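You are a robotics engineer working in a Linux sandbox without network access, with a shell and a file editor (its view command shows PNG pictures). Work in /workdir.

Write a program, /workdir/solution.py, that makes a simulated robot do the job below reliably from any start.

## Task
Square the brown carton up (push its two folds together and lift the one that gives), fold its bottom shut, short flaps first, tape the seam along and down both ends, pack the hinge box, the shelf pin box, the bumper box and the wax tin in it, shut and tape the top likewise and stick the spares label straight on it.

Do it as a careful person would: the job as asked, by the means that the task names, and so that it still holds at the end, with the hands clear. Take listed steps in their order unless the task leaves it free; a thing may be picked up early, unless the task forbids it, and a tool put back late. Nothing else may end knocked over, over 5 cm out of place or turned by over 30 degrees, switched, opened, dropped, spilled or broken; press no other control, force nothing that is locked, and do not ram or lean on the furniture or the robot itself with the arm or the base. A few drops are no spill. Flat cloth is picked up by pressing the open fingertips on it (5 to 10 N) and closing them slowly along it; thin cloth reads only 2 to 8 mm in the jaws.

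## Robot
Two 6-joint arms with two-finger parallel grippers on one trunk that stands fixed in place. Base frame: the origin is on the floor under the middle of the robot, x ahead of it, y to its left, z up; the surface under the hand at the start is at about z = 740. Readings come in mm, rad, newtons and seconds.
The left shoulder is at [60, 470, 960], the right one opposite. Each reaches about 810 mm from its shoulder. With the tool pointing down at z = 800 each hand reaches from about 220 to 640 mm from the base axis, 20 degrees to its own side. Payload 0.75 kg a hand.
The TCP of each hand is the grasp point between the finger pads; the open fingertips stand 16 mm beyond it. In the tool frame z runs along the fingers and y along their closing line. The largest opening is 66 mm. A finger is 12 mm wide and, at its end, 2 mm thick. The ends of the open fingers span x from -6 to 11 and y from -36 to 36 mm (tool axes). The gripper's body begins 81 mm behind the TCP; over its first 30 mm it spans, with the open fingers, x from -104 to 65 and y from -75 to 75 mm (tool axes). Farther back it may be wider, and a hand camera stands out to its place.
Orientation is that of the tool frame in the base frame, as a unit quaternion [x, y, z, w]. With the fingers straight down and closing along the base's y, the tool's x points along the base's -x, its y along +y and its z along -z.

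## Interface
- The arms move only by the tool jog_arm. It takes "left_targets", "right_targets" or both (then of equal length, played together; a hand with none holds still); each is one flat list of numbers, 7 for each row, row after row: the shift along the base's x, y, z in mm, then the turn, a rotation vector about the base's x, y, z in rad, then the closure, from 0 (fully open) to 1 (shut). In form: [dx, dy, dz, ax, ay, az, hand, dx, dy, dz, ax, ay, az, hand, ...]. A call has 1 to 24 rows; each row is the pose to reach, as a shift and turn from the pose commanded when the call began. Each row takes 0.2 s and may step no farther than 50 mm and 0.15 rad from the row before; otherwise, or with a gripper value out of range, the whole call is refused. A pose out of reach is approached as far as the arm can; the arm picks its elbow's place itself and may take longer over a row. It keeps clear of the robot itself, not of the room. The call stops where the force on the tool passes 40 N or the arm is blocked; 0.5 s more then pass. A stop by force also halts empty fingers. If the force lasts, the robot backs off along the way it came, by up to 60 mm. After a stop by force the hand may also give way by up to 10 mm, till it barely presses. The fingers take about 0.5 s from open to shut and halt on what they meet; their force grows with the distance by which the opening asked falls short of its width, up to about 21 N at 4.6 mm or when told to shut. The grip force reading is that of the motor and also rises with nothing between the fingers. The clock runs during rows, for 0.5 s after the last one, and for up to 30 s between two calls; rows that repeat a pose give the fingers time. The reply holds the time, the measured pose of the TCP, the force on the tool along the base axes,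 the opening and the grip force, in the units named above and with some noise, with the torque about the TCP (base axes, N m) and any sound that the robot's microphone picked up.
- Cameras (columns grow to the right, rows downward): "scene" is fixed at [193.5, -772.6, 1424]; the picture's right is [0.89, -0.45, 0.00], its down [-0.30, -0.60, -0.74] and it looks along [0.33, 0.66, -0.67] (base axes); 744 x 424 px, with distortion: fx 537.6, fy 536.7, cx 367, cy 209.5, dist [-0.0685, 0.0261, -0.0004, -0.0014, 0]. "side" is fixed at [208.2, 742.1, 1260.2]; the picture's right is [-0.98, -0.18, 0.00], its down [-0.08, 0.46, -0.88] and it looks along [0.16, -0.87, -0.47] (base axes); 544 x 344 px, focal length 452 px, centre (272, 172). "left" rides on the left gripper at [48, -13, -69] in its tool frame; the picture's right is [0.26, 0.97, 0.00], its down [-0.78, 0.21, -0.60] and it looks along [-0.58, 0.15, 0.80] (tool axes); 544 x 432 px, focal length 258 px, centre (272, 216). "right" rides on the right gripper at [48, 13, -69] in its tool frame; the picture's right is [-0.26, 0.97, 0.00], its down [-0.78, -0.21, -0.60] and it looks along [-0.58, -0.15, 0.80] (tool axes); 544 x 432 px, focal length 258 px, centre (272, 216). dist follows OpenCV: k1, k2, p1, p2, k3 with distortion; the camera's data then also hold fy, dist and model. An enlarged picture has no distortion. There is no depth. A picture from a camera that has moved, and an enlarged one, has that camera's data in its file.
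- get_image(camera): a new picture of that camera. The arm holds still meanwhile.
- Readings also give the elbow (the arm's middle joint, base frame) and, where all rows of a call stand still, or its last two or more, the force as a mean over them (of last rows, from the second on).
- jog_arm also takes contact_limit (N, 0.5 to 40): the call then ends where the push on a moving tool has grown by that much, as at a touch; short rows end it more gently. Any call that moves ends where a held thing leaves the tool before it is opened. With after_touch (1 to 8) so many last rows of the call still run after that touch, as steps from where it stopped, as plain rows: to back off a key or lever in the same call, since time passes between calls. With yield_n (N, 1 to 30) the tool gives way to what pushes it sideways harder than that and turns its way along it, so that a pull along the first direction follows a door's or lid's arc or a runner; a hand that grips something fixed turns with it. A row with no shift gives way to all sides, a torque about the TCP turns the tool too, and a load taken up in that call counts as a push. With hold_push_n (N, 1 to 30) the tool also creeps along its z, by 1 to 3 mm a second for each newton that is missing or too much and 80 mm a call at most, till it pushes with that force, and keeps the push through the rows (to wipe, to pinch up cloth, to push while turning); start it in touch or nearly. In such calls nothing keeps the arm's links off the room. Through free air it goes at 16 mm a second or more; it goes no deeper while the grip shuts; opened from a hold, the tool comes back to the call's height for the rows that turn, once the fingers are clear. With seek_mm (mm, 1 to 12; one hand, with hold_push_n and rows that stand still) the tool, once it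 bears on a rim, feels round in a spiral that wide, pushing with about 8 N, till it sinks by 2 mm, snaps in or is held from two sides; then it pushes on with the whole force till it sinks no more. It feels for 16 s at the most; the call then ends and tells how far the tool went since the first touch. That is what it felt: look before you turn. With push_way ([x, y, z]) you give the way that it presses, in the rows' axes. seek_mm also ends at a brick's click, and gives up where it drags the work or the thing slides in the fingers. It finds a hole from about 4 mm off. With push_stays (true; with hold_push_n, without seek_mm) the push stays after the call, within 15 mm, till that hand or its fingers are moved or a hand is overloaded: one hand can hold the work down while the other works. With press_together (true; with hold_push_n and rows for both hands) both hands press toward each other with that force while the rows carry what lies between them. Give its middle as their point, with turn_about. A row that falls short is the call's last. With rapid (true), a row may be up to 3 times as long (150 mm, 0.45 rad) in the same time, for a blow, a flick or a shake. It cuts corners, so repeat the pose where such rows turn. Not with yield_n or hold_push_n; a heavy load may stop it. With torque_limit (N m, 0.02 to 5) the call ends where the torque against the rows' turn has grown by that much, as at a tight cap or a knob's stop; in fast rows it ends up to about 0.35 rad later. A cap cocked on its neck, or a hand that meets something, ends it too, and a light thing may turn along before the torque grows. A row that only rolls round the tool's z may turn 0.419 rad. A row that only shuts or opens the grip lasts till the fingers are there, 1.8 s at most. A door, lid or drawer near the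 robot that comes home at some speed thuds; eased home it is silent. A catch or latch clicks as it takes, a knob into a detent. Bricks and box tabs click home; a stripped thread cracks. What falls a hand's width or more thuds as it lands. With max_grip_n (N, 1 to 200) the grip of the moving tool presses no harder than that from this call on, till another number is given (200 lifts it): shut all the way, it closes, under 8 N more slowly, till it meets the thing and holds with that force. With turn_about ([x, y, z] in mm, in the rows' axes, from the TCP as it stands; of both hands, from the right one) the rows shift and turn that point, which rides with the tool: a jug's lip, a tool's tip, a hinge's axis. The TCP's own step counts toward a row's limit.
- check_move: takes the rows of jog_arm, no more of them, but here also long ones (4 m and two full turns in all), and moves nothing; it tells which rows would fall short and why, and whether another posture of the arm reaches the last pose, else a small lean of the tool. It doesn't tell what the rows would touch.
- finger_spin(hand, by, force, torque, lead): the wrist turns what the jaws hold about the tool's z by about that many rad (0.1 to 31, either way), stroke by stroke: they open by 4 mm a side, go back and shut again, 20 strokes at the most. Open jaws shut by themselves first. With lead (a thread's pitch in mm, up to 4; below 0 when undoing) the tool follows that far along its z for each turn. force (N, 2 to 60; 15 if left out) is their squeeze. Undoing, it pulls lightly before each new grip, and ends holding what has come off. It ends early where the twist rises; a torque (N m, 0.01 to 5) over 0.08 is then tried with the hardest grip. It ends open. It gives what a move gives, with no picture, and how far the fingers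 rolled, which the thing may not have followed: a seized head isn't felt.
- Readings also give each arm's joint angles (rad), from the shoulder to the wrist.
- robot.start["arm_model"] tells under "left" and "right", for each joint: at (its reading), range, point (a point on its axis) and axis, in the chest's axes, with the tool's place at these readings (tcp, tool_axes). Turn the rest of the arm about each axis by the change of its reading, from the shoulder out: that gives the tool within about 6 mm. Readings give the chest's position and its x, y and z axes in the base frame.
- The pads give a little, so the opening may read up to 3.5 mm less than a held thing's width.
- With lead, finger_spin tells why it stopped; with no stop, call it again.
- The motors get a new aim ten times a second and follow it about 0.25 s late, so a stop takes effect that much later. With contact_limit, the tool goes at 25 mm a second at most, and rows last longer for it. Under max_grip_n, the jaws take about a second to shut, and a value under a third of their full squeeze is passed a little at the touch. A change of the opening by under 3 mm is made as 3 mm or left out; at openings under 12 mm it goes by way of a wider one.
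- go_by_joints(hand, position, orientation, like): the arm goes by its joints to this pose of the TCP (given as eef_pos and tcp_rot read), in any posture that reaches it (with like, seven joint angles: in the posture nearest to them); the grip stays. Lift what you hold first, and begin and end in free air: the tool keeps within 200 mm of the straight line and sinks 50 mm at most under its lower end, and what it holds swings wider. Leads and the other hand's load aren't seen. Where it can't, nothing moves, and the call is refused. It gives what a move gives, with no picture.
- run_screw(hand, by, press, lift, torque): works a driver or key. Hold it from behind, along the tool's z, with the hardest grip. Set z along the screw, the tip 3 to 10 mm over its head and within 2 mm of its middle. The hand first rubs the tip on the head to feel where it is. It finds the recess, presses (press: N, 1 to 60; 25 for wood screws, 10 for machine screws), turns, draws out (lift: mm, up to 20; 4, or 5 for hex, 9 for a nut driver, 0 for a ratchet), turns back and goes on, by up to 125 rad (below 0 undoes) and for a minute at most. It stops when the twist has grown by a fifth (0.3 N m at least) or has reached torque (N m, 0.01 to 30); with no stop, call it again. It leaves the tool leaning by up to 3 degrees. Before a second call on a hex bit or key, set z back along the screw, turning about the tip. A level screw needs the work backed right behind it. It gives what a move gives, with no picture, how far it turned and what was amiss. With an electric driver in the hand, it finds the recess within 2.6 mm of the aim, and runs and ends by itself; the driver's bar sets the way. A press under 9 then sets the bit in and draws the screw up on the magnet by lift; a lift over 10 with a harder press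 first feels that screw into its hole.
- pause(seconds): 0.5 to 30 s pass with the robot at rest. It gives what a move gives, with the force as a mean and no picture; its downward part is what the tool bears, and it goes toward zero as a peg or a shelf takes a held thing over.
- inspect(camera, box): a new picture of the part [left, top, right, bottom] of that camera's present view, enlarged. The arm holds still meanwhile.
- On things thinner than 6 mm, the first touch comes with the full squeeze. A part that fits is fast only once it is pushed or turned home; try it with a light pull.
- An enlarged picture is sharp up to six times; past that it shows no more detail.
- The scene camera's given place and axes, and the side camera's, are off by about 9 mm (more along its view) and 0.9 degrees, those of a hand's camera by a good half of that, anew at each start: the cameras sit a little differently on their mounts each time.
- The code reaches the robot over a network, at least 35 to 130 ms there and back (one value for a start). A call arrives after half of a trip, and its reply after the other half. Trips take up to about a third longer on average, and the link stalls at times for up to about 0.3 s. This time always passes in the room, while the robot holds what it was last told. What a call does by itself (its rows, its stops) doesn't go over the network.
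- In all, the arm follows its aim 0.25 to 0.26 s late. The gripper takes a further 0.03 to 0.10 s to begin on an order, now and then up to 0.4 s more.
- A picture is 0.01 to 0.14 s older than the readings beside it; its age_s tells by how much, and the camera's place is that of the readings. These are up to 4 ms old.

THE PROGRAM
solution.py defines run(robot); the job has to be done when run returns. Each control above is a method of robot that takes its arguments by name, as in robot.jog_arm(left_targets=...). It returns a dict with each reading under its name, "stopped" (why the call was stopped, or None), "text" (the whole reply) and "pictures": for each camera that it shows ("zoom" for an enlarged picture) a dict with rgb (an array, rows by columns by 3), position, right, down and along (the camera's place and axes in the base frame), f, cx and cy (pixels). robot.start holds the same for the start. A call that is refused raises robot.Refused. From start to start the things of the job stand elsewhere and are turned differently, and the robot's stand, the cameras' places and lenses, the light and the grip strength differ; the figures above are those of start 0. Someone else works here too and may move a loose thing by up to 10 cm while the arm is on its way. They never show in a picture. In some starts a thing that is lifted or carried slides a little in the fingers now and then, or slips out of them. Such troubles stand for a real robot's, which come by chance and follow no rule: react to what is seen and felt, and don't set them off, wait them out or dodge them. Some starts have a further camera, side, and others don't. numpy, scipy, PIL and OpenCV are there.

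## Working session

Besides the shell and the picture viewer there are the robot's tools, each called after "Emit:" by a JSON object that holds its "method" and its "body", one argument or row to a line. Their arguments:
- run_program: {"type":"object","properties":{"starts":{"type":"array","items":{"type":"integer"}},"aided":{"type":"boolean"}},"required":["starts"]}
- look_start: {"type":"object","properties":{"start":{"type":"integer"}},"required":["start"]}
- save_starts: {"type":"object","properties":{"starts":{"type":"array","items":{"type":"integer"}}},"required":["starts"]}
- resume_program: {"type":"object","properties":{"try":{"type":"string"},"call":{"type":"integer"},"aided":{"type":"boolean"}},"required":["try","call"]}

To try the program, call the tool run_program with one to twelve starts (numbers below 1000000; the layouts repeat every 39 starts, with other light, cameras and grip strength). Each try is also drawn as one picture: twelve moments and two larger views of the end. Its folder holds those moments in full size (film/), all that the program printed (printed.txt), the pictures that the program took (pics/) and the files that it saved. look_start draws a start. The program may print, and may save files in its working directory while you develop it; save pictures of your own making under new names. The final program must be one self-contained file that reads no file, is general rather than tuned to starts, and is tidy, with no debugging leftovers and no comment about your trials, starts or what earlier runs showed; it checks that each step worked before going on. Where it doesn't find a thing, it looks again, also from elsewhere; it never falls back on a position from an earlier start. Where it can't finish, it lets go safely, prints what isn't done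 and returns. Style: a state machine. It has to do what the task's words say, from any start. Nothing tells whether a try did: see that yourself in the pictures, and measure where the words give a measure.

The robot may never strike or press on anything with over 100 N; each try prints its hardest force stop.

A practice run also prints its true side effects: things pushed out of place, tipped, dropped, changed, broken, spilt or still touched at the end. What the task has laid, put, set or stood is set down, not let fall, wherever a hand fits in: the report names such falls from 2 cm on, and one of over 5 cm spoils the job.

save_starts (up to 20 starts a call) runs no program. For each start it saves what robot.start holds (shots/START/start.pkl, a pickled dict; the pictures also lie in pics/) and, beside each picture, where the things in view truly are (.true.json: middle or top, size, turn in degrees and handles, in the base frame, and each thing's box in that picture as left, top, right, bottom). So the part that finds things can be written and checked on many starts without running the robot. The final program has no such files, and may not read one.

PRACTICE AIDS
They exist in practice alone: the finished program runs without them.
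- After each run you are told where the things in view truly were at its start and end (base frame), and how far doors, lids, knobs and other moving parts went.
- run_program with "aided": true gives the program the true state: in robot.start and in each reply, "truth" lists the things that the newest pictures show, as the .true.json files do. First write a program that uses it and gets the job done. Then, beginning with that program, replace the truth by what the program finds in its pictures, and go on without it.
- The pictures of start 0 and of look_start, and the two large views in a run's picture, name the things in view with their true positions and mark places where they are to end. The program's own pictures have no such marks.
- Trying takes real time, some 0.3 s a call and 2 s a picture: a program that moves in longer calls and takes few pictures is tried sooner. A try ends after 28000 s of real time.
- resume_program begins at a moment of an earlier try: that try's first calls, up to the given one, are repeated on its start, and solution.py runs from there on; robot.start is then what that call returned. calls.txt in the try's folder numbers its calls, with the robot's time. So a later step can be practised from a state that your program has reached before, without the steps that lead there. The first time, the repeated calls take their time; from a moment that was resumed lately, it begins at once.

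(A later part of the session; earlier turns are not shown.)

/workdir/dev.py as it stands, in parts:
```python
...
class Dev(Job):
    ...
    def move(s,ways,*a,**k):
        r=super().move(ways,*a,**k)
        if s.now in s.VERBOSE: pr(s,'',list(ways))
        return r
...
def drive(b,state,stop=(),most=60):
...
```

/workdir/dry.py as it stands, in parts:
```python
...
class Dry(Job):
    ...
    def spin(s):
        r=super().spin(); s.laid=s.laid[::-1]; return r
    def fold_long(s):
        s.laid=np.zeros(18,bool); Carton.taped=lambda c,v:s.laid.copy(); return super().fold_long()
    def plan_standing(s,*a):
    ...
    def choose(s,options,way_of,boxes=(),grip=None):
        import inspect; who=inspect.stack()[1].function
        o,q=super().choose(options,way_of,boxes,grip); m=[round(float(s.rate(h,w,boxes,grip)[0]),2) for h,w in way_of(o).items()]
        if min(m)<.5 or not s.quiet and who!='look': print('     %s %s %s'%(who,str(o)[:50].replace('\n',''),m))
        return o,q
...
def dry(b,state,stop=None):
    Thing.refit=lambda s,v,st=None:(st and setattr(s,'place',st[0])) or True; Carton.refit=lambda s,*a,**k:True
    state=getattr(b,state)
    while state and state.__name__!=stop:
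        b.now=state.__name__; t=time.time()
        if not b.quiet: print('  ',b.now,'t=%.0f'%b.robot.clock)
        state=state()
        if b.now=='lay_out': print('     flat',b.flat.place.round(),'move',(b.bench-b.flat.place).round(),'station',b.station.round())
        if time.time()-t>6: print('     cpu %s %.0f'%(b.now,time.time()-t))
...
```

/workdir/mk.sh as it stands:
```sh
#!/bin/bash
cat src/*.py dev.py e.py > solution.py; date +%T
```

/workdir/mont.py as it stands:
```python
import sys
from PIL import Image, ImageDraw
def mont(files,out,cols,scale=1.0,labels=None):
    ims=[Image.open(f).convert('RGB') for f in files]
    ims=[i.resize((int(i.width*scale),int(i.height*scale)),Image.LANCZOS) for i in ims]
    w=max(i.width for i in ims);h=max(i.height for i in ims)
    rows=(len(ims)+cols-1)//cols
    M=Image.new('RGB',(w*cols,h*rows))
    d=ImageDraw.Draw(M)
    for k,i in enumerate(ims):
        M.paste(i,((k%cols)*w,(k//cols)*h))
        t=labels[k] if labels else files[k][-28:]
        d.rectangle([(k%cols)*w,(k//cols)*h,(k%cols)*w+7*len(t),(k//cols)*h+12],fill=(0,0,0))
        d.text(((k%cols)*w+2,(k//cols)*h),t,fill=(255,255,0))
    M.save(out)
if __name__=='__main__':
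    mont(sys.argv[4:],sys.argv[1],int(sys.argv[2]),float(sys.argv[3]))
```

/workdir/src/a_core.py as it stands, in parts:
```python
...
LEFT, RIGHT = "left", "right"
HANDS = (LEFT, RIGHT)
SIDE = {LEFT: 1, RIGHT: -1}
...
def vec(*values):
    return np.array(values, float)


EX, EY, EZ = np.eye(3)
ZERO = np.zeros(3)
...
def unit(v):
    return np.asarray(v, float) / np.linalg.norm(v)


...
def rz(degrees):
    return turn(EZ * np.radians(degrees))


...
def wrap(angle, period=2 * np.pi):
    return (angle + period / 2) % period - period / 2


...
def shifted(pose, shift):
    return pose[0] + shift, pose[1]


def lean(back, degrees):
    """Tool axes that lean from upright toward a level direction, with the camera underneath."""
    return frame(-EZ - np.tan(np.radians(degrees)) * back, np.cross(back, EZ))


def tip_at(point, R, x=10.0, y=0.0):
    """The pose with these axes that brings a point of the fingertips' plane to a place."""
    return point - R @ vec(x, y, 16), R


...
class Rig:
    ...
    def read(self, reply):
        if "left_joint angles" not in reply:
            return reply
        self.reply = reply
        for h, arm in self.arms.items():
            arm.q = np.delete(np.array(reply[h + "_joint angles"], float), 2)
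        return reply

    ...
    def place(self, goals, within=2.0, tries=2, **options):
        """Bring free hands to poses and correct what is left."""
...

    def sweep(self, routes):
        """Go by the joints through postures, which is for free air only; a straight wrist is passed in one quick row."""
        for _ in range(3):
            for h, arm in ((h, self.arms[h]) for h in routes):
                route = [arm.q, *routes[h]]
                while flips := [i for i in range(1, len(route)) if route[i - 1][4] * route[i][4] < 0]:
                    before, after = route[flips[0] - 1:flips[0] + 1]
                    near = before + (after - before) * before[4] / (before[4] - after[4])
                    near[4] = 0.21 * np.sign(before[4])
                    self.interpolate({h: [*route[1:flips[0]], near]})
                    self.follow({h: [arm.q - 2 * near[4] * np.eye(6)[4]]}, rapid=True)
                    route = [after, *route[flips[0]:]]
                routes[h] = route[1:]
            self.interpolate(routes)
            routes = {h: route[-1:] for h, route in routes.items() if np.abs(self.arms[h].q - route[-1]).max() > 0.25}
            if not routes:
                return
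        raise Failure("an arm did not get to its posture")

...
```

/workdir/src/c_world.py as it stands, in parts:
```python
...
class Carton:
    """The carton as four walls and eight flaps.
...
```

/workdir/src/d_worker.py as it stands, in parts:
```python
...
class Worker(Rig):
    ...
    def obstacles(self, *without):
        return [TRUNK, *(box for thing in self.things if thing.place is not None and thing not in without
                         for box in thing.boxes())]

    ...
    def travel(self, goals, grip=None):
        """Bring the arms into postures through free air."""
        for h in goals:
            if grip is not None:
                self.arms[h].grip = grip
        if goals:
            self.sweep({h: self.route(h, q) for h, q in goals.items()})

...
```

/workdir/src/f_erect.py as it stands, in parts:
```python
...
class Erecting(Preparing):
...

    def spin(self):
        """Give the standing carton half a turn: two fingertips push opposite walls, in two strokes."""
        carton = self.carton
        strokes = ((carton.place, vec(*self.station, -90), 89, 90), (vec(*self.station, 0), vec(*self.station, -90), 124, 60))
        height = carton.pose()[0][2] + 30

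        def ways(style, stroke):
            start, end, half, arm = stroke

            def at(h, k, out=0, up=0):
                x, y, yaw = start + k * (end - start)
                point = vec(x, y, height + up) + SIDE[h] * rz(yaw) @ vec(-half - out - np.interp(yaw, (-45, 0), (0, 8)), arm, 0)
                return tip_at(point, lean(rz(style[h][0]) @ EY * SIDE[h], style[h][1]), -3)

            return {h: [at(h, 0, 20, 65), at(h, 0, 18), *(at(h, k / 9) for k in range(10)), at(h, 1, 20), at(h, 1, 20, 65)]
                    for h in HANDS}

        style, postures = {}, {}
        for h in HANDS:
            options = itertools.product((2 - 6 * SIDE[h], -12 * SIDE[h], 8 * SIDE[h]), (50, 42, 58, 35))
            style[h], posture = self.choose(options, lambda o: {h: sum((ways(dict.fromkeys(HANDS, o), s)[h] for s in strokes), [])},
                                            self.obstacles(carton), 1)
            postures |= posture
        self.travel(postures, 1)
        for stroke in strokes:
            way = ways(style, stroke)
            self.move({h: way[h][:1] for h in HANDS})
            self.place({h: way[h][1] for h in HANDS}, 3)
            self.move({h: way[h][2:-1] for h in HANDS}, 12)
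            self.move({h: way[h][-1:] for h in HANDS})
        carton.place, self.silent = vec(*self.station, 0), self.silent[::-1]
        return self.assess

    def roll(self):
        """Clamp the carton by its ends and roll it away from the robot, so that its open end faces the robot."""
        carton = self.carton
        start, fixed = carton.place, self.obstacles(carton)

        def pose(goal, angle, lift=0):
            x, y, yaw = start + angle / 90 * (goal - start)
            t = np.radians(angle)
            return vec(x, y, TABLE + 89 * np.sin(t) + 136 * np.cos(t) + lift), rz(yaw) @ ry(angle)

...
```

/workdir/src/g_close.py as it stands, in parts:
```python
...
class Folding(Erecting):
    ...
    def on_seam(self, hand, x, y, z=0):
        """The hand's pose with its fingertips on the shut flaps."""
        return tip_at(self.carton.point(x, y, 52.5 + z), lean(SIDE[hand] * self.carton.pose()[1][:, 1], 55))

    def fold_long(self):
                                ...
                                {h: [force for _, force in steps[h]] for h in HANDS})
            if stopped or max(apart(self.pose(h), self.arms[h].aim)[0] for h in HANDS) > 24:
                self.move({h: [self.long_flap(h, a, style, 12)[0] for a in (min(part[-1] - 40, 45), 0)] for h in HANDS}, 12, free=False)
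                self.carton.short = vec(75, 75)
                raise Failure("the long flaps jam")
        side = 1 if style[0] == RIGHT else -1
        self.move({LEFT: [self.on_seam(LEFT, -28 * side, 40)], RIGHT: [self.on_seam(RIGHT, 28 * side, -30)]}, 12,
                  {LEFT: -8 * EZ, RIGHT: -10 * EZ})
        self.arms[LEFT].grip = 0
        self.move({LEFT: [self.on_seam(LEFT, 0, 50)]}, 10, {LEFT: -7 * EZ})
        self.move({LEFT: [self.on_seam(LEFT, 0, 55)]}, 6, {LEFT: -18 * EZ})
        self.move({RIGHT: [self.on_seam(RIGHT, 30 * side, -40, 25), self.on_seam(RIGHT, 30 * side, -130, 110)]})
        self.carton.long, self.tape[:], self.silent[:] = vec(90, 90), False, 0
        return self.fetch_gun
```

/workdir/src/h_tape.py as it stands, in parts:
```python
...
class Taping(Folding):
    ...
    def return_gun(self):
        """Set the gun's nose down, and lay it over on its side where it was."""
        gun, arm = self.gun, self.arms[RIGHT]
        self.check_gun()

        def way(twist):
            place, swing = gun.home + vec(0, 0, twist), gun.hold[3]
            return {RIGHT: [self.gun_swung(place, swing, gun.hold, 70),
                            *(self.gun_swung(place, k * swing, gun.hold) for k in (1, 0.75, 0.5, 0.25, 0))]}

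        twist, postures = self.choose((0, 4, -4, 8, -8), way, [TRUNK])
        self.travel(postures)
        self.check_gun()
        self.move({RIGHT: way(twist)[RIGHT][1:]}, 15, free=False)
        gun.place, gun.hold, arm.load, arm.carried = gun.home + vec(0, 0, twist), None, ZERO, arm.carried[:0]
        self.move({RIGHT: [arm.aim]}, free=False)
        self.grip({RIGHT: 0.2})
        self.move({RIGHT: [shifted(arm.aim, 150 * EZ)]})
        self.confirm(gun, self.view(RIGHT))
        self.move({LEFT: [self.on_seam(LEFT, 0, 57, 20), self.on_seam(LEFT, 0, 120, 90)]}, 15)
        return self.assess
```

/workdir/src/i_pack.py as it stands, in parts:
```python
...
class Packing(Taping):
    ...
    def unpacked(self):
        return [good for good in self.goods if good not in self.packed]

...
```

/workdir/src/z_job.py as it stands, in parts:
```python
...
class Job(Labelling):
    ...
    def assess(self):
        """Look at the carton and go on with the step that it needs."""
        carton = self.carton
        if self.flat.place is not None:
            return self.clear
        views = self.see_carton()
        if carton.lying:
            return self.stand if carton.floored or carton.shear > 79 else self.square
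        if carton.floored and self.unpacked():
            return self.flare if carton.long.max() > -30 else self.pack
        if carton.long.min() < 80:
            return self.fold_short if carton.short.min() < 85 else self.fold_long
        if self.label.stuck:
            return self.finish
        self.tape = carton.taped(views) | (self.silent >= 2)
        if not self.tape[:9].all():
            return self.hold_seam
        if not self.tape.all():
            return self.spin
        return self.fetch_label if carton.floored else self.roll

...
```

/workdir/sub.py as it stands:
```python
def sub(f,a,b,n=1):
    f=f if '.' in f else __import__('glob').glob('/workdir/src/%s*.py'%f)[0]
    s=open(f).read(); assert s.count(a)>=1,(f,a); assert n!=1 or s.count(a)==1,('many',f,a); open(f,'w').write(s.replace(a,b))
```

Emit:
{"method": "resume_program", "body": {
  "try": "102_start0",
  "call": 453,
  "aided": true
}}

```text
start 0: the program ran to its end; ended at 891 s after 13 calls; force stops 0; side effects: none; picture: runs/103_start0/film.png
truly, at the start (base frame, mm): brown carton middle [460.0, -98.0, 742.0], turned -90.0 degrees; hinge box middle [367.0, 90.0, 760.0], turned -70.0 degrees; brown carton inside top [415.0, -98.0, 828.0], turned -90.0 degrees; shelf pin box middle [328.0, 222.0, 755.0], turned 138.0 degrees; bumper box middle [453.0, 215.0, 752.0], turned 140.0 degrees; wax tin middle [465.0, 92.0, 757.0], turned -99.0 degrees; spares label middle [605.0, 142.0, 815.0], turned -90.0 degrees; brown carton back bottom flap middle [366.0, -268.0, 752.0], turned to 0.0 degrees (shut 90.0, open 0.0); brown carton front bottom flap middle [366.0, -98.0, 742.0], turned to 0.0 degrees (shut 90.0, open 0.0); brown carton back wall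 middle [460.0, -268.0, 752.0], turned to 178.0 degrees (shut 90.0, open 0.0); brown carton left bottom flap middle [370.0, -63.0, 749.0], turned to 0.0 degrees (shut 90.0, open 0.0); brown carton right bottom flap middle [370.0, -303.0, 745.0], turned to -0.0 degrees (shut 90.0, open 0.0); brown carton left wall middle [460.0, -63.0, 749.0], turned to 2.0 degrees (shut 90.0, open 0.0); brown carton right wall middle [460.0, -303.0, 745.0], turned to 2.0 degrees (shut 90.0, open 0.0); brown carton back top flap middle [554.0, -268.0, 752.0], turned to 0.0 degrees (shut 90.0, open 0.0); brown carton front top flap middle [554.0, -98.0, 742.0], turned to 0.0 degrees (shut 90.0, open 0.0)
truly, at the end (base frame, mm): brown carton middle [322.0, -126.0, 792.0], turned 86.0 degrees; spares label middle [605.0, 142.0, 815.0], turned -90.0 degrees; brown carton right top flap middle [412.0, -56.0, 837.0], turned to 92.9 degrees (shut 90.0, open 0.0); brown carton left top flap middle [405.0, -213.0, 837.0], turned to 92.8 degrees (shut 90.0, open 0.0); brown carton right wall middle [416.0, -13.0, 792.0], turned to 91.9 degrees (shut 90.0, open 0.0); brown carton front top flap middle [365.0, -129.0, 843.0], turned to 90.1 degrees (shut 90.0, open 0.0); brown carton left wall middle [401.0, -256.0, 792.0], turned to 91.9 degrees (shut 90.0, open 0.0); brown carton back top flap middle [452.0, -140.0, 843.0], turned to 89.5 degrees (shut 90.0, open 0.0); brown carton back wall middle [495.0, -143.0, 792.0], turned to 88.1 degrees (shut 90.0, open 0.0); red tape gun middle [476.0, -527.0, 769.0], turned 11.0 degrees; label feeder middle [631.0, 142.0, 777.0], turned -90.0 degrees
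truly, parts that move: brown carton back bottom flap turns from 90 (shut) to 0 (open) degrees: 0 at the start, 0 to 0 on the way, 0 at the end; brown carton front bottom flap turns from 90 (shut) to 0 (open) degrees: 0 at the start, 0 to 0 on the way, 0 at the end; brown carton back wall turns from 90 (shut) to 0 (open) degrees: 178 at the start, 88.1 to 178 on the way, 88.1 at the end; brown carton left bottom flap turns from 90 (shut) to 0 (open) degrees: 0 at the start, 0 to 0 on the way, 0 at the end; brown carton right bottom flap turns from 90 (shut) to 0 (open) degrees: -0 at the start, -0 to -0 on the way, -0 at the end; brown carton left wall turns from 90 (shut) to 0 (open) degrees: 2 at the start, 2 to 91.9 on the way, 91.9 at the end; brown carton right wall turns from 90 (shut) to 0 (open) degrees: 2 at the start, 2 to 91.9 on the way, 91.9 at the end; brown carton back top flap turns from 90 (shut) to 0 (open) degrees: 0 at the start, 0 to 89.5 on the way, 89.5 at the end
  #454 hold [-58.8 -18.   17.9  50. ] centre err [9.4 1.1 2.4] tilt 92/91 yaw 84/88
  #455 play right l[354, -103, 861] F[-8, 2, 17] r[512, -538, 986] F[-8, 2, -6] c[384, -156, 792] y1.2 btf=90 ftf=90 ltf=93 lw=92 rtf=93 
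  #456 hold [-58.5 -17.6  18.9  49.5] centre err [7.2 4.3 0.8] tilt 50/50 yaw 11/10
  #457 play right l[354, -103, 861] F[-9, 1, 17] r[435, -552, 768] F[2, 1, 1] c[384, -156, 792] y1.2 btf=90 ftf=90 ltf=93 lw=92 rtf=93 
  #458 play right l[354, -103, 861] F[-8, 2, 16] r[434, -552, 767] F[2, 1, 0] c[384, -156, 792] y1.2 btf=90 ftf=90 ltf=93 lw=92 rtf=93 
  #459 play right l[354, -103, 861] F[-8, 2, 16] r[431, -553, 767] F[-1, 1, 2] c[384, -156, 792] y1.2 btf=90 ftf=90 ltf=93 lw=92 rtf=93 
  #460 play right l[354, -103, 861] F[-8, 2, 17] r[432, -554, 917] F[0, -1, -3] c[384, -156, 792] y1.2 btf=90 ftf=90 ltf=93 lw=92 rtf=93 
  #461 confirm True tape [482, -523, 12] err [5.6 3.6] 1
  #462 play left l[381, -24, 951] F[5, -5, -3] r[432, -554, 917] F[0, 0, -2] c[408, -134, 792] y-3.5 btf=90 ftf=90 ltf=93 lw=92 rtf=93 
  #464 play left right l[348, 58, 1053] F[1, -1, -1] r[349, -358, 1053] F[5, 0, 1] c[408, -134, 792] y-3.5 btf=90 ftf=90 ltf=93 lw=92 rtf=93 
   taped ##########........
  #466 seen [ 412.5 -132.    -3. ] sh 90 [90. 90.] [90. 90.] [1.04] | true c[408, -134, 792] y-3.5 btf=90 ftf=90 ltf=93 lw=92 rtf=93
```

```bash
cd /workdir && python3 - <<'E'
from sub import sub
import re
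sub('a_','''    def sweep(self, routes):''','''    def lift_off(self, shifts, step=15):
        """Stop pressing, so that nothing is dragged along, and then move the hands by shifts from where they are."""
        for h in shifts:
            self.arms[h].goal = self.arms[h].q
        self.move({h: [shifted(self.pose(h), shift) for shift in (ZERO, *way)] for h, way in shifts.items()}, step)

    def sweep(self, routes):''')
sub('g_','''        self.arms[LEFT].grip = 0
        self.move({LEFT: [self.on_seam(LEFT, 0, 50)]}, 10, {LEFT: -7 * EZ})
        self.move({LEFT: [self.on_seam(LEFT, 0, 55)]}, 6, {LEFT: -18 * EZ})
        self.move({RIGHT: [self.on_seam(RIGHT, 30 * side, -40, 25), self.on_seam(RIGHT, 30 * side, -130, 110)]})
''','''        self.move({LEFT: [self.on_seam(LEFT, -28 * side, 40, 8)]}, 4, free=False)
        self.arms[LEFT].grip = 0
        self.place({LEFT: self.on_seam(LEFT, 0, 55, 8)}, 4, step=10)
        self.move({LEFT: [self.on_seam(LEFT, 0, 55)]}, 4, {LEFT: [ZERO, -18 * EZ]})
        self.lift_off({RIGHT: [25 * EZ, vec(0, -100, 110)]}, 25)
''')
sub('h_','''        self.move({LEFT: [self.on_seam(LEFT, 0, 57, 20), self.on_seam(LEFT, 0, 120, 90)]}, 15)
''','''        self.lift_off({LEFT: [20 * EZ, vec(0, 65, 90)]})
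''')
s=open('src/f_erect.py').read()
a=s.index('    def spin(self):'); b=s.index('    def roll(self):')
s=s[:a]+'''    def spin(self):
        """Give the standing carton a quarter turn: two fingertips push opposite walls."""
        carton = self.carton
        across = carton.place[2] < -45
        start, end = carton.place + vec(0, 0, 90) * across, vec(*self.station, -90)
        half, lever = (124, 60) if across else (89, 90)
        height, shares = carton.pose()[0][2] + 30, np.linspace(0, 1, 10)

        def at(h, style, k, out=0, up=0):
            x, y, yaw = start + k * (end - start)
            point = vec(x, y, height + up) + SIDE[h] * rz(yaw) @ vec(-half - out - np.interp(yaw, (-45, 0), (0, 8)), lever, 0)
            return tip_at(point, lean(rz(style[0]) @ EY * SIDE[h], style[1]), -3)

        def way(h, style):
            return [at(h, style, 0, 20, 65), at(h, style, 0, 18), *(at(h, style, k) for k in shares),
                    at(h, style, 1, 20), at(h, style, 1, 20, 65)]

        ways, postures = {}, {}
        for h in HANDS:
            styles = itertools.product((2 - 6 * SIDE[h], -12 * SIDE[h], 8 * SIDE[h]), (50, 42, 58, 35))
            style, posture = self.choose(styles, lambda style: {h: way(h, style)}, self.obstacles(carton), 1)
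            ways[h], postures[h] = way(h, style), posture[h]
        self.travel(postures, 1)
        self.place({h: ways[h][1] for h in HANDS}, 3)
        self.former, carton.place = copy.copy(carton), vec(*self.station, 0 if across else -90)
        pushes = [ZERO, *(rz(-90 * k) @ EX * (0.5 + 1.5 * carton.floored) for k in shares), ZERO]
        self.move({h: ways[h][2:-1] for h in HANDS}, 12, {h: SIDE[h] * np.array(pushes) for h in HANDS})
        self.move({h: ways[h][-1:] for h in HANDS})
        if across:
            self.silent = self.silent[::-1]
        return self.assess

    def shift(self):
        """Clamp the standing carton by its ends and slide it to its station."""
        carton = self.carton
        start, goal, height = carton.place, vec(*self.station, 0), carton.pose()[0][2] + 32

        def at(h, slant, k, out=0, up=0):
            x, y, yaw = start + k * (goal - start)
            back = SIDE[h] * rz(yaw) @ EY
            return tip_at(vec(x, y, height + up) + (124 + out) * back, lean(back, slant), -6)

        def ways(slant):
            return {h: [at(h, slant, 0, 30, 70), at(h, slant, 0, 14), at(h, slant, 1), at(h, slant, 1, 30, 70)] for h in HANDS}

        slant, postures = self.choose((76, 68, 58), ways, self.obstacles(carton), 0)
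        stages = [(0, 0, 0), (0, 0, 0), (0, 0, 3), (0, 0, 7), (1, 0, 7), (1, 0, 7), (1, 0, 3), (1, 0, 0), (1, 4, 0), (1, 20, 0)]
        drag = (0.5 + carton.floored) * unit((goal - start) * (1, 1, 0))
        self.travel(postures, 0)
        self.place({h: way[1] for h, way in ways(slant).items()})
        self.move({h: [at(h, slant, k, out) for k, out, _ in stages[1:]] for h in HANDS}, 8,
                  {h: [-SIDE[h] * f * EY + drag * k * (f > 0) for k, _, f in stages] for h in HANDS})
        carton.place = goal
        self.move({h: way[-1:] for h, way in ways(slant).items()})
        return self.assess

'''+s[b:]
open('src/f_erect.py','w').write(s)
sub('z_','''        if carton.floored and self.unpacked():''','''        if carton.place[2] < -45:
            return self.spin
        if np.linalg.norm(carton.place[:2] - self.station) > 25 or abs(carton.place[2]) > 9:
            return self.shift
        if carton.floored and self.unpacked():''')
sub('dry.py','''        r=super().spin(); s.laid=s.laid[::-1]; return r''','''        r=super().spin(); s.laid=s.laid[::-1] if s.carton.place[2]==0 else s.laid; return r''')
sub('dry.py','''Carton.taped=lambda c,v:s.laid.copy()''','''Carton.taped=lambda c,v,e=1:s.laid.copy()''')
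sub('dry.py','''Carton.refit=lambda s,*a,**k:True''','''Carton.refit=lambda s,*a,**k:True; Carton.taped=lambda *a:np.zeros(18,bool)''')
E
python3 dry.py 0,1,17 -q | cut -c1-150
cat > e.py <<'E'
def run(robot):
    b,s=start(robot,('101_start0',409)); Dev.VERBOSE=('spin','fold_long','shift','fetch_label','stick_label')
    drive(b,s,stop=('fetch_label',),most=20)
E
./mk.sh
```

```text
===== 0
     flat [ 463. -180.    0.] move [0. 0. 0.] station [ 383. -150.]
     square 0.67 (-25, 30, 1, (0, 25))
     square 0.65 (8, 30, 1, (0, 25))
     pack shelf pin box 0.95 [0.5, 0.44, 0.5, 0.44, 0.48] pitch 17
===== 1
     flat [ 361. -284.   -0.] move [0. 0. 0.] station [ 350. -150.]
     square 0.97 (-10, 30, 1, (0, 25))
     square 0.96 (-10, 30, 1, (0, 25))
     pack shelf pin box 0.94 [0.48, 0.45, 0.48, 0.45, 0.49] pitch 30
===== 17
     flat [ 387. -220.  -23.] move [0. 0. 0.] station [ 350. -150.]
     square 0.97 (-10, 0, 1, (20, 25))
     square 0.96 (-10, 0, 1, (20, 25))
     pack shelf pin box 0.96 [0.49, 0.44, 0.49, 0.44, 0.48] pitch 0
13:30:39
```

Emit:
{"method": "resume_program", "body": {
  "try": "101_start0",
  "call": 409,
  "aided": true
}}

```text
start 0: the program crashed; ended at 907 s after 67 calls; force stops 0; side effects: none; picture: runs/104_start0/film.png
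truly, at the start (base frame, mm): brown carton middle [460.0, -98.0, 742.0], turned -90.0 degrees; hinge box middle [367.0, 90.0, 760.0], turned -70.0 degrees; brown carton inside top [415.0, -98.0, 828.0], turned -90.0 degrees; shelf pin box middle [328.0, 222.0, 755.0], turned 138.0 degrees; bumper box middle [453.0, 215.0, 752.0], turned 140.0 degrees; wax tin middle [465.0, 92.0, 757.0], turned -99.0 degrees; spares label middle [605.0, 142.0, 815.0], turned -90.0 degrees; brown carton back bottom flap middle [366.0, -268.0, 752.0], turned to 0.0 degrees (shut 90.0, open 0.0); brown carton front bottom flap middle [366.0, -98.0, 742.0], turned to 0.0 degrees (shut 90.0, open 0.0); brown carton back wall middle [460.0, -268.0, 752.0], turned to 178.0 degrees (shut 90.0, open 0.0); brown carton left bottom flap middle [370.0, -63.0, 749.0], turned to 0.0 degrees (shut 90.0, open 0.0); brown carton right bottom flap middle [370.0, -303.0, 745.0], turned to -0.0 degrees (shut 90.0, open 0.0); brown carton left wall middle [460.0, -63.0, 749.0], turned to 2.0 degrees (shut 90.0, open 0.0); brown carton right wall middle [460.0, -303.0, 745.0], turned to 2.0 degrees (shut 90.0, open 0.0); brown carton back top flap middle [554.0, -268.0, 752.0], turned to 0.0 degrees (shut 90.0, open 0.0); brown carton front top flap middle [554.0, -98.0, 742.0], turned to 0.0 degrees (shut 90.0, open 0.0)
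truly, at the end (base frame, mm): brown carton middle [379.0, -73.0, 793.0], turned 0.0 degrees; shelf pin box middle [377.0, -139.0, 799.0], turned -89.0 degrees; bumper box middle [377.0, -139.0, 828.0], turned 91.0 degrees; spares label middle [605.0, 142.0, 815.0], turned -90.0 degrees; brown carton back top flap middle [374.0, -204.0, 843.0], turned to 89.5 degrees (shut 90.0, open 0.0); brown carton front top flap middle [379.0, -116.0, 843.0], turned to 90.1 degrees (shut 90.0, open 0.0); brown carton back wall middle [374.0, -247.0, 792.0], turned to 88.1 degrees (shut 90.0, open 0.0); brown carton left top flap middle [298.0, -162.0, 837.0], turned to 92.7 degrees (shut 90.0, open 0.0); brown carton right top flap middle [455.0, -158.0, 837.0], turned to 92.9 degrees (shut 90.0, open 0.0); brown carton left wall middle [255.0, -161.0, 792.0], turned to 91.9 degrees (shut 90.0, open 0.0); red tape gun middle [477.0, -528.0, 769.0], turned 11.0 degrees; brown carton right wall middle [498.0, -160.0, 792.0], turned to 91.9 degrees (shut 90.0, open 0.0); brown carton left bottom flap middle [298.0, -162.0, 745.0], turned to 89.7 degrees (shut 90.0, open 0.0); label feeder middle [631.0, 142.0, 777.0], turned -90.0 degrees
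truly, parts that move: brown carton back bottom flap turns from 90 (shut) to 0 (open) degrees: 0 at the start, 0 to 90.2 on the way, 90.1 at the end; brown carton front bottom flap turns from 90 (shut) to 0 (open) degrees: 0 at the start, 0 to 90.2 on the way, 90 at the end; brown carton back wall turns from 90 (shut) to 0 (open) degrees: 178 at the start, 88.1 to 178 on the way, 88.1 at the end; brown carton left bottom flap turns from 90 (shut) to 0 (open) degrees: 0 at the start, 0 to 90 on the way, 89.7 at the end; brown carton right bottom flap turns from 90 (shut) to 0 (open) degrees: -0 at the start, -0 to 90 on the way, 89.7 at the end; brown carton left wall turns from 90 (shut) to 0 (open) degrees: 2 at the start, 2 to 91.9 on the way, 91.9 at the end; brown carton right wall turns from 90 (shut) to 0 (open) degrees: 2 at the start, 2 to 91.9 on the way, 91.9 at the end; brown carton back top flap turns from 90 (shut) to 0 (open) degrees: 0 at the start, -48.1 to 89.9 on the way, 89.5 at the end
confirm True tape [478, -525, 12] err [5.4 3.3] 1
== #430 t=820 cpu 1 lay_tape
  #431 hold [-61.1 -18.3  18.5  49.5] centre err [7.9 3.6 0.9] tilt 51/50 yaw 12/12
  #435 hold [-62.  -18.   18.   47.5] centre err [6.4 0.9 2.3] tilt 88/89 yaw 98/95
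  #439 heard: rip
  #440 heard: rip
  #441 heard: rip
  #444 hold [-59.8 -18.2  16.   48.5] centre err [3.7 2.4 4.3] tilt 91/91 yaw 90/87
  #447 heard: rip
  #448 heard: rip
  #449 heard: rip
  #450 heard: rip
  #451 heard: rip
  #452 heard: rip
  #453 heard: rip
  #454 heard: snap
== #455 t=867 cpu 2 return_gun
  #456 hold [-61.2 -18.1  15.9  53. ] centre err [10.1  1.7  2.6] tilt 94/91 yaw 76/91
  #458 hold [-61.8 -18.1  18.4  49.5] centre err [8.3 4.3 1.3] tilt 50/50 yaw 11/10
  #463 confirm True tape [482, -524, 12] err [5.2 3.6] 1
== #464 t=884 cpu 3 assess
   taped ##########........
  #468 seen [ 380.  -156.5    3. ] sh 90 [90. 90.] [90. 90.] [1.12] | true c[376, -158, 792] y2.1 btf=90 ftf=90 lBf=90 ltf=93 lw=92 rBf=90 rtf=93
== #468 t=892 cpu 3 spin
  #470  l[260, -57, 830] F[-1, 1, 1] r[502, -254, 830] F[-1, 0, 2] c[376, -158, 792] y2.1 btf=90 fBf=90 ftf=90 lBf=90 ltf=93 lw=92 rBf=90 rtf=93 
  #472  l[475, -31, 827] F[8, -7, -4] r[293, -279, 829] F[3, 1, -4] c[376, -160, 792] y-89.8 btf=90 fBf=90 ftf=90 lBf=90 ltf=93 lw=92 rBf=90 rtf=93 
  #473  l[475, -32, 891] F[0, 0, -4] r[294, -279, 892] F[-1, 1, -3] c[376, -160, 792] y-89.8 btf=90 fBf=90 ftf=90 lBf=90 ltf=93 lw=92 rBf=90 rtf=93 
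== #473 t=905 cpu 4 assess
   taped .......########...
  #476 seen [ 374.  -156.5   91. ] sh 90 [90. 90.] [83. 90.] [0.94, 0.94] | true c[376, -160, 792] y-89.8 btf=90 fBf=90 ftf=90 lBf=90 ltf=93 lw=92 rtf=93
== #476 t=907 cpu 5 shift
Traceback (most recent call last):
  File "solution.py", line 2220, in run
    drive(b,s,stop=('fetch_label',),most=20)
    ~~~~~^^^^^^^^^^^^^^^^^^^^^^^^^^^^^^^^^^^
  File "solution.py", line 2181, in drive
    state=state()
  File "solution.py", line 1505, in shift
    slant, postures = self.choose((76, 68, 58), ways, self.obstacles(carton), 0)
                      ~~~~~~~~~~~^^^^^^^^^^^^^^^^^^^^^^^^^^^^^^^^^^^^^^^^^^^^^^^
  File "solution.py", line 1001, in choose
    raise Failure("the hands find no way to do this step")
<run_path>.Failure: the hands find no way to do this step
```

```bash
cd /workdir && python3 - <<'E'
from sub import sub
sub('c_','''        if self.long[1] < -12:''','''        if not self.lying:
            self.place[2] = wrap(self.place[2] + 45, 180) - 45
        if self.long[1] < -12:''')
E
grep -n 'fold_long' -A14 runs/104_start0/printed.txt | cut -c1-150 | head -16
cat > e.py <<'E'
def run(robot):
    b,s=start(robot,('104_start0',473)); Dev.VERBOSE=('spin','fold_long','shift','fetch_label','stick_label')
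    drive(b,s,stop=('finish',),most=14)
E
./mk.sh
```

```text
1:== #409 t=0 cpu 0 fold_long
2-  #411  l[205, -157, 889] F[0, -1, 3] r[565, -155, 895] F[0, 0, 3] c[378, -158, 792] y2.6 btf=-48 fBf=90 ftf=-47 lBf=90 ltf=93 lw=92 rBf=90 rtf=93 
3-  #412  l[199, -156, 884] F[2, -8, -3] r[564, -154, 892] F[1, 1, 2] c[378, -158, 792] y2.6 btf=-48 fBf=90 ftf=-47 lBf=90 ltf=93 lw=92 rBf=90 rtf=93 
4-  #413  l[198, -159, 891] F[0, -3, -4] c[378, -158, 792] y2.6 btf=-48 fBf=90 ftf=-47 lBf=90 ltf=93 lw=92 rBf=90 rtf=93 
5-  #414  l[336, -150, 915] F[-8, 11, 2] r[426, -158, 906] F[9, 3, 2] c[376, -159, 792] y2.1 btf=50 fBf=90 ftf=46 lBf=90 ltf=93 lw=92 rBf=90 rtf=93 
6-  #415  l[359, -150, 863] F[-4, 5, 6] r[407, -154, 863] F[0, -1, 15] c[376, -159, 792] y2.1 btf=90 fBf=90 ftf=89 lBf=90 ltf=93 lw=92 rBf=90 rtf=93 
7-  #416  l[349, -109, 862] F[4, -6, 2] r[412, -188, 862] F[2, 1, 12] c[376, -159, 792] y2.1 btf=90 fBf=90 ftf=90 lBf=90 ltf=93 lw=92 rBf=90 rtf=93 
8-  #417  l[351, -109, 874] F[-1, 0, -2] c[376, -159, 792] y2.1 btf=90 fBf=90 ftf=80 lBf=90 ltf=93 lw=92 rBf=90 rtf=93 
9-  #418  l[373, -97, 879] F[-5, 4, 4] c[376, -159, 792] y2.1 btf=90 fBf=90 ftf=71 lBf=90 ltf=93 lw=92 rBf=90 rtf=93 
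10-  #419  l[380, -92, 871] F[-6, 4, 6] c[376, -159, 792] y2.1 btf=90 fBf=90 ftf=81 lBf=90 ltf=93 lw=92 rBf=90 rtf=93 
11-  #420  l[383, -92, 862] F[-2, 1, 16] c[376, -159, 792] y2.1 btf=90 fBf=90 ftf=90 lBf=90 ltf=93 lw=92 rBf=90 rtf=93 
12-  #421  r[408, -287, 962] F[0, 0, -4] c[376, -159, 792] y2.1 btf=90 fBf=90 ftf=90 lBf=90 ltf=93 lw=92 rBf=90 rtf=93 
13-== #421 t=801 cpu 1 fetch_gun
14-   taped ..................
15-  #423 seen [ 379.  -155.     2.8] sh 90 [90. 90.] [90. 90.] [1.12] | true c[376, -159, 792] y2.1 btf=90 fBf=90 ftf=90 lBf=90 ltf=93 lw=92 rBf=90 r
13:38:01
```

Emit:
{"method": "resume_program", "body": {
  "try": "104_start0",
  "call": 473,
  "aided": true
}}

```text
start 0: the program ran to its end; ended at 1062 s after 85 calls; force stops 0; side effects: none; picture: runs/105_start0/film.png
truly, at the start (base frame, mm): brown carton middle [460.0, -98.0, 742.0], turned -90.0 degrees; hinge box middle [367.0, 90.0, 760.0], turned -70.0 degrees; brown carton inside top [415.0, -98.0, 828.0], turned -90.0 degrees; shelf pin box middle [328.0, 222.0, 755.0], turned 138.0 degrees; bumper box middle [453.0, 215.0, 752.0], turned 140.0 degrees; wax tin middle [465.0, 92.0, 757.0], turned -99.0 degrees; spares label middle [605.0, 142.0, 815.0], turned -90.0 degrees; brown carton back bottom flap middle [366.0, -268.0, 752.0], turned to 0.0 degrees (shut 90.0, open 0.0); brown carton front bottom flap middle [366.0, -98.0, 742.0], turned to 0.0 degrees (shut 90.0, open 0.0); brown carton back wall middle [460.0, -268.0, 752.0], turned to 178.0 degrees (shut 90.0, open 0.0); brown carton left bottom flap middle [370.0, -63.0, 749.0], turned to 0.0 degrees (shut 90.0, open 0.0); brown carton right bottom flap middle [370.0, -303.0, 745.0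], turned to -0.0 degrees (shut 90.0, open 0.0); brown carton left wall middle [460.0, -63.0, 749.0], turned to 2.0 degrees (shut 90.0, open 0.0); brown carton right wall middle [460.0, -303.0, 745.0], turned to 2.0 degrees (shut 90.0, open 0.0); brown carton back top flap middle [554.0, -268.0, 752.0], turned to 0.0 degrees (shut 90.0, open 0.0); brown carton front top flap middle [554.0, -98.0, 742.0], turned to 0.0 degrees (shut 90.0, open 0.0)
truly, at the end (base frame, mm): brown carton middle [318.0, -171.0, 793.0], turned 97.0 degrees; bumper box middle [385.0, -165.0, 828.0], turned -172.0 degrees; wax tin middle [446.0, -159.0, 801.0], turned -92.0 degrees; spares label middle [605.0, 142.0, 815.0], turned -90.0 degrees; brown carton left top flap middle [416.0, -241.0, 837.0], turned to 92.5 degrees (shut 90.0, open 0.0); brown carton right top flap middle [394.0, -85.0, 837.0], turned to 92.7 degrees (shut 90.0, open 0.0); brown carton right wall middle [390.0, -42.0, 792.0], turned to 91.9 degrees (shut 90.0, open 0.0); brown carton left wall middle [420.0, -284.0, 792.0], turned to 91.9 degrees (shut 90.0, open 0.0); brown carton front top flap middle [361.0, -166.0, 843.0], turned to 90.0 degrees (shut 90.0, open 0.0); brown carton back top flap middle [449.0, -160.0, 844.0], turned to 89.4 degrees (shut 90.0, open 0.0); red tape gun middle [476.0, -529.0, 769.0], turned 11.0 degrees; brown carton back wall middle [491.0, -155.0, 792.0], turned to 88.1 degrees (shut 90.0, open 0.0); label feeder middle [631.0, 142.0, 777.0], turned -90.0 degrees; packing tape roll middle [460.0, -693.0, 764.0], turned 90.0 degrees
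truly, parts that move: brown carton back bottom flap turns from 90 (shut) to 0 (open) degrees: 0 at the start, 0 to 0 on the way, 0 at the end; brown carton front bottom flap turns from 90 (shut) to 0 (open) degrees: 0 at the start, 0 to 90.1 on the way, 89.9 at the end; brown carton back wall turns from 90 (shut) to 0 (open) degrees: 178 at the start, 88.1 to 178 on the way, 88.1 at the end; brown carton left bottom flap turns from 90 (shut) to 0 (open) degrees: 0 at the start, 0 to 89.9 on the way, 89.7 at the end; brown carton right bottom flap turns from 90 (shut) to 0 (open) degrees: -0 at the start, -0 to 89.9 on the way, 89.7 at the end; brown carton left wall turns from 90 (shut) to 0 (open) degrees: 2 at the start, 2 to 91.9 on the way, 91.9 at the end; brown carton right wall turns from 90 (shut) to 0 (open) degrees: 2 at the start, 2 to 91.9 on the way, 91.9 at the end; brown carton back top flap turns from 90 (shut) to 0 (open) degrees: 0 at the start, -48.1 to 89.9 on the way, 89.4 at the end

== #496 t=944 cpu 3 hold_seam
== #499 t=949 cpu 3 fetch_gun
   taped ........#######...
  #501 seen [ 382.  -156.5    2. ] sh 90 [90. 90.] [90. 89.] [1.11] | true c[377, -161, 792] y0.9 btf=89 fBf=90 ftf=90 ltf=93 lw=92 rBf=90 rtf=93
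  #504 confirm True tape [482, -524, 12] err [5.2 3.6] 1
== #508 t=967 cpu 4 lay_tape
  #509 hold [-58.6 -18.1  17.5  49. ] centre err [7.5 3.9 1.4] tilt 50/49 yaw 12/12
  #513 hold [-60.4 -18.   17.4  46.5] centre err [6.3 1.5 1.8] tilt 88/90 yaw 97/94
  #516 heard: rip
  #517 heard: rip
  #518 heard: rip
  #521 hold [-56.9 -17.8  14.6  48.5] centre err [3.3 2.1 4. ] tilt 91/91 yaw 87/86
  #523 heard: rip
  #524 heard: rip
  #525 heard: rip
  #526 heard: rip
  #527 heard: rip
  #528 heard: snap
== #529 t=1007 cpu 5 return_gun
  #530 hold [-58.4 -17.4  15.1  53. ] centre err [10.9  1.5  2.4] tilt 95/90 yaw 74/92
  #532 hold [-58.6 -17.9  17.4  48.8] centre err [7.8 4.1 1.7] tilt 50/49 yaw 11/11
  #537 confirm True tape [481, -525, 12] err [5.2 4. ] 1
== #538 t=1024 cpu 5 assess
   taped ###############...
  #542 seen [ 381.5 -158.     1.8] sh 90 [90. 90.] [89. 90.] [1.06] | true c[377, -160, 792] y0.9 btf=90 fBf=90 ftf=90 ltf=93 lw=92 rBf=90 rtf=93
== #542 t=1032 cpu 6 spin
  #544  l[266, -57, 830] F[0, -1, 2] r[498, -258, 830] F[2, 1, 2] c[377, -160, 792] y0.9 btf=90 fBf=90 ftf=90 ltf=93 lw=92 rBf=90 rtf=93 
  #546  l[473, -29, 824] F[9, -8, -4] r[296, -280, 830] F[5, 1, -4] c[370, -159, 792] y89.1 btf=90 fBf=90 ftf=90 ltf=93 lw=92 rBf=90 rtf=93 
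  #547  l[472, -32, 888] F[0, 0, -3] r[295, -280, 896] F[0, 1, -4] c[370, -159, 792] y89.1 btf=90 fBf=90 ftf=90 ltf=93 lw=92 rBf=90 rtf=93 
== #547 t=1045 cpu 6 assess
   taped ...############...
  #550 seen [ 368.5 -156.   -90.5] sh 90 [90. 90.] [88. 80.] [0.93, 0.93] | true c[370, -159, 792] y89.1 btf=90 fBf=90 ftf=90 ltf=93 lw=92 rBf=90 rtf=93
== #550 t=1047 cpu 7 spin
  #552  l[222, -80, 831] F[0, 1, 3] r[522, -232, 831] F[0, 0, 2] c[370, -159, 792] y89.1 btf=90 fBf=90 ftf=90 ltf=93 lw=92 rBf=90 rtf=93 
  #554  l[443, 1, 828] F[8, -7, -2] r[323, -311, 828] F[4, 0, -3] c[405, -163, 792] y7.1 btf=89 fBf=90 ftf=90 ltf=92 lw=92 rBf=90 rtf=93 
  #555  l[444, 3, 894] F[1, -1, -5] r[324, -311, 895] F[0, 1, -5] c[405, -163, 792] y7.1 btf=89 fBf=90 ftf=90 ltf=92 lw=92 rBf=90 rtf=93 
== #555 t=1060 cpu 7 assess
   taped .###############..
  #558 seen [ 409.  -161.     7.5] sh 90 [90. 90.] [90. 90.] [0.94, 0.57] | true c[405, -163, 792] y7.1 btf=89 fBf=90 ftf=90 ltf=92 lw=92 rBf=90 rtf=93
```

```bash
cd /workdir; head -36 runs/105_start0/printed.txt | cut -c1-170; ls runs/105_start0/top*; python3 mont.py v/a.png 3 1 runs/105_start0/top_{484,496,542,558}.png 2>&1 | tail -1
```

```text
== #473 t=0 cpu 0 assess
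   taped ...########.......
  #476 seen [ 374.  -156.5  -89. ] sh 90 [90. 90.] [84. 90.] [0.93, 0.93] | true c[376, -160, 792] y-89.8 btf=90 fBf=90 ftf=90 ltf=93 lw=92 rBf=90 rtf=93
== #476 t=907 cpu 2 spin
  #478  l[225, -83, 831] F[0, 0, 3] r[529, -229, 833] F[1, 1, 2] c[376, -160, 792] y-89.8 btf=90 fBf=90 ftf=90 ltf=93 lw=92 rBf=90 rtf=93 
  #479  r[525, -229, 826] F[6, 0, -4] c[376, -160, 792] y-89.8 btf=90 fBf=90 ftf=90 ltf=93 lw=92 rBf=90 rtf=93 
  #480  r[528, -228, 831] F[0, 0, -4] c[376, -160, 792] y-89.8 btf=90 fBf=90 ftf=90 ltf=93 lw=92 rBf=90 rtf=93 
  #482  l[444, 2, 825] F[8, -6, -4] r[324, -314, 831] F[4, 1, -3] c[406, -164, 792] y8.5 btf=89 fBf=90 ftf=90 ltf=93 lw=92 rBf=90 rtf=93 
  #483  l[445, 3, 892] F[0, 0, -3] r[326, -314, 897] F[0, 0, -5] c[406, -164, 792] y8.5 btf=89 fBf=90 ftf=90 ltf=93 lw=92 rBf=90 rtf=93 
== #483 t=923 cpu 2 assess
   taped ........########..
  #486 seen [ 411.  -162.5    9. ] sh 90 [90. 90.] [90. 90.] [1.0, 0.61] | true c[406, -164, 792] y8.5 btf=89 fBf=90 ftf=90 ltf=93 lw=92 rBf=90 rtf=93
== #486 t=925 cpu 3 shift
  #490  l[387, -8, 823] F[-3, 3, 4] r[437, -316, 822] F[-4, -1, 2] c[406, -164, 792] y8.5 btf=89 fBf=90 ftf=90 ltf=93 lw=92 rBf=90 rtf=93 
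  #491  r[434, -315, 822] F[4, -1, -5] c[406, -164, 792] y8.5 btf=89 fBf=90 ftf=90 ltf=93 lw=92 rBf=90 rtf=93 
  #492  l[383, 5, 818] F[5, -4, -5] r[381, -315, 824] F[-3, 1, 0] c[377, -161, 792] y0.9 btf=89 fBf=90 ftf=90 ltf=93 lw=92 rBf=90 rtf=93 
  #493  l[381, 15, 886] F[3, -3, -4] r[380, -325, 891] F[4, 1, -3] c[377, -161, 792] y0.9 btf=89 fBf=90 ftf=90 ltf=93 lw=92 rBf=90 rtf=93 
== #493 t=940 cpu 3 assess
   taped ........#######...
  #496 seen [ 381.5 -158.5    2. ] sh 90 [90. 90.] [90. 90.] [1.07] | true c[377, -161, 792] y0.9 btf=89 fBf=90 ftf=90 ltf=93 lw=92 rBf=90 rtf=93
== #496 t=944 cpu 3 hold_seam
== #499 t=949 cpu 3 fetch_gun
   taped ........#######...
  #501 seen [ 382.  -156.5    2. ] sh 90 [90. 90.] [90. 89.] [1.11] | true c[377, -161, 792] y0.9 btf=89 fBf=90 ftf=90 ltf=93 lw=92 rBf=90 rtf=93
  #504 confirm True tape [482, -524, 12] err [5.2 3.6] 1
== #508 t=967 cpu 4 lay_tape
  #509 hold [-58.6 -18.1  17.5  49. ] centre err [7.5 3.9 1.4] tilt 50/49 yaw 12/12
  #513 hold [-60.4 -18.   17.4  46.5] centre err [6.3 1.5 1.8] tilt 88/90 yaw 97/94
  #516 heard: rip
  #517 heard: rip
  #518 heard: rip
  #521 hold [-56.9 -17.8  14.6  48.5] centre err [3.3 2.1 4. ] tilt 91/91 yaw 87/86
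  #523 heard: rip
  #524 heard: rip
  #525 heard: rip
  #526 heard: rip
runs/105_start0/top_476.png
runs/105_start0/top_486.png
runs/105_start0/top_496.png
runs/105_start0/top_501.png
runs/105_start0/top_542.png
runs/105_start0/top_550.png
runs/105_start0/top_558.png
FileNotFoundError: [Errno 2] No such file or directory: 'runs/105_start0/top_484.png'
```

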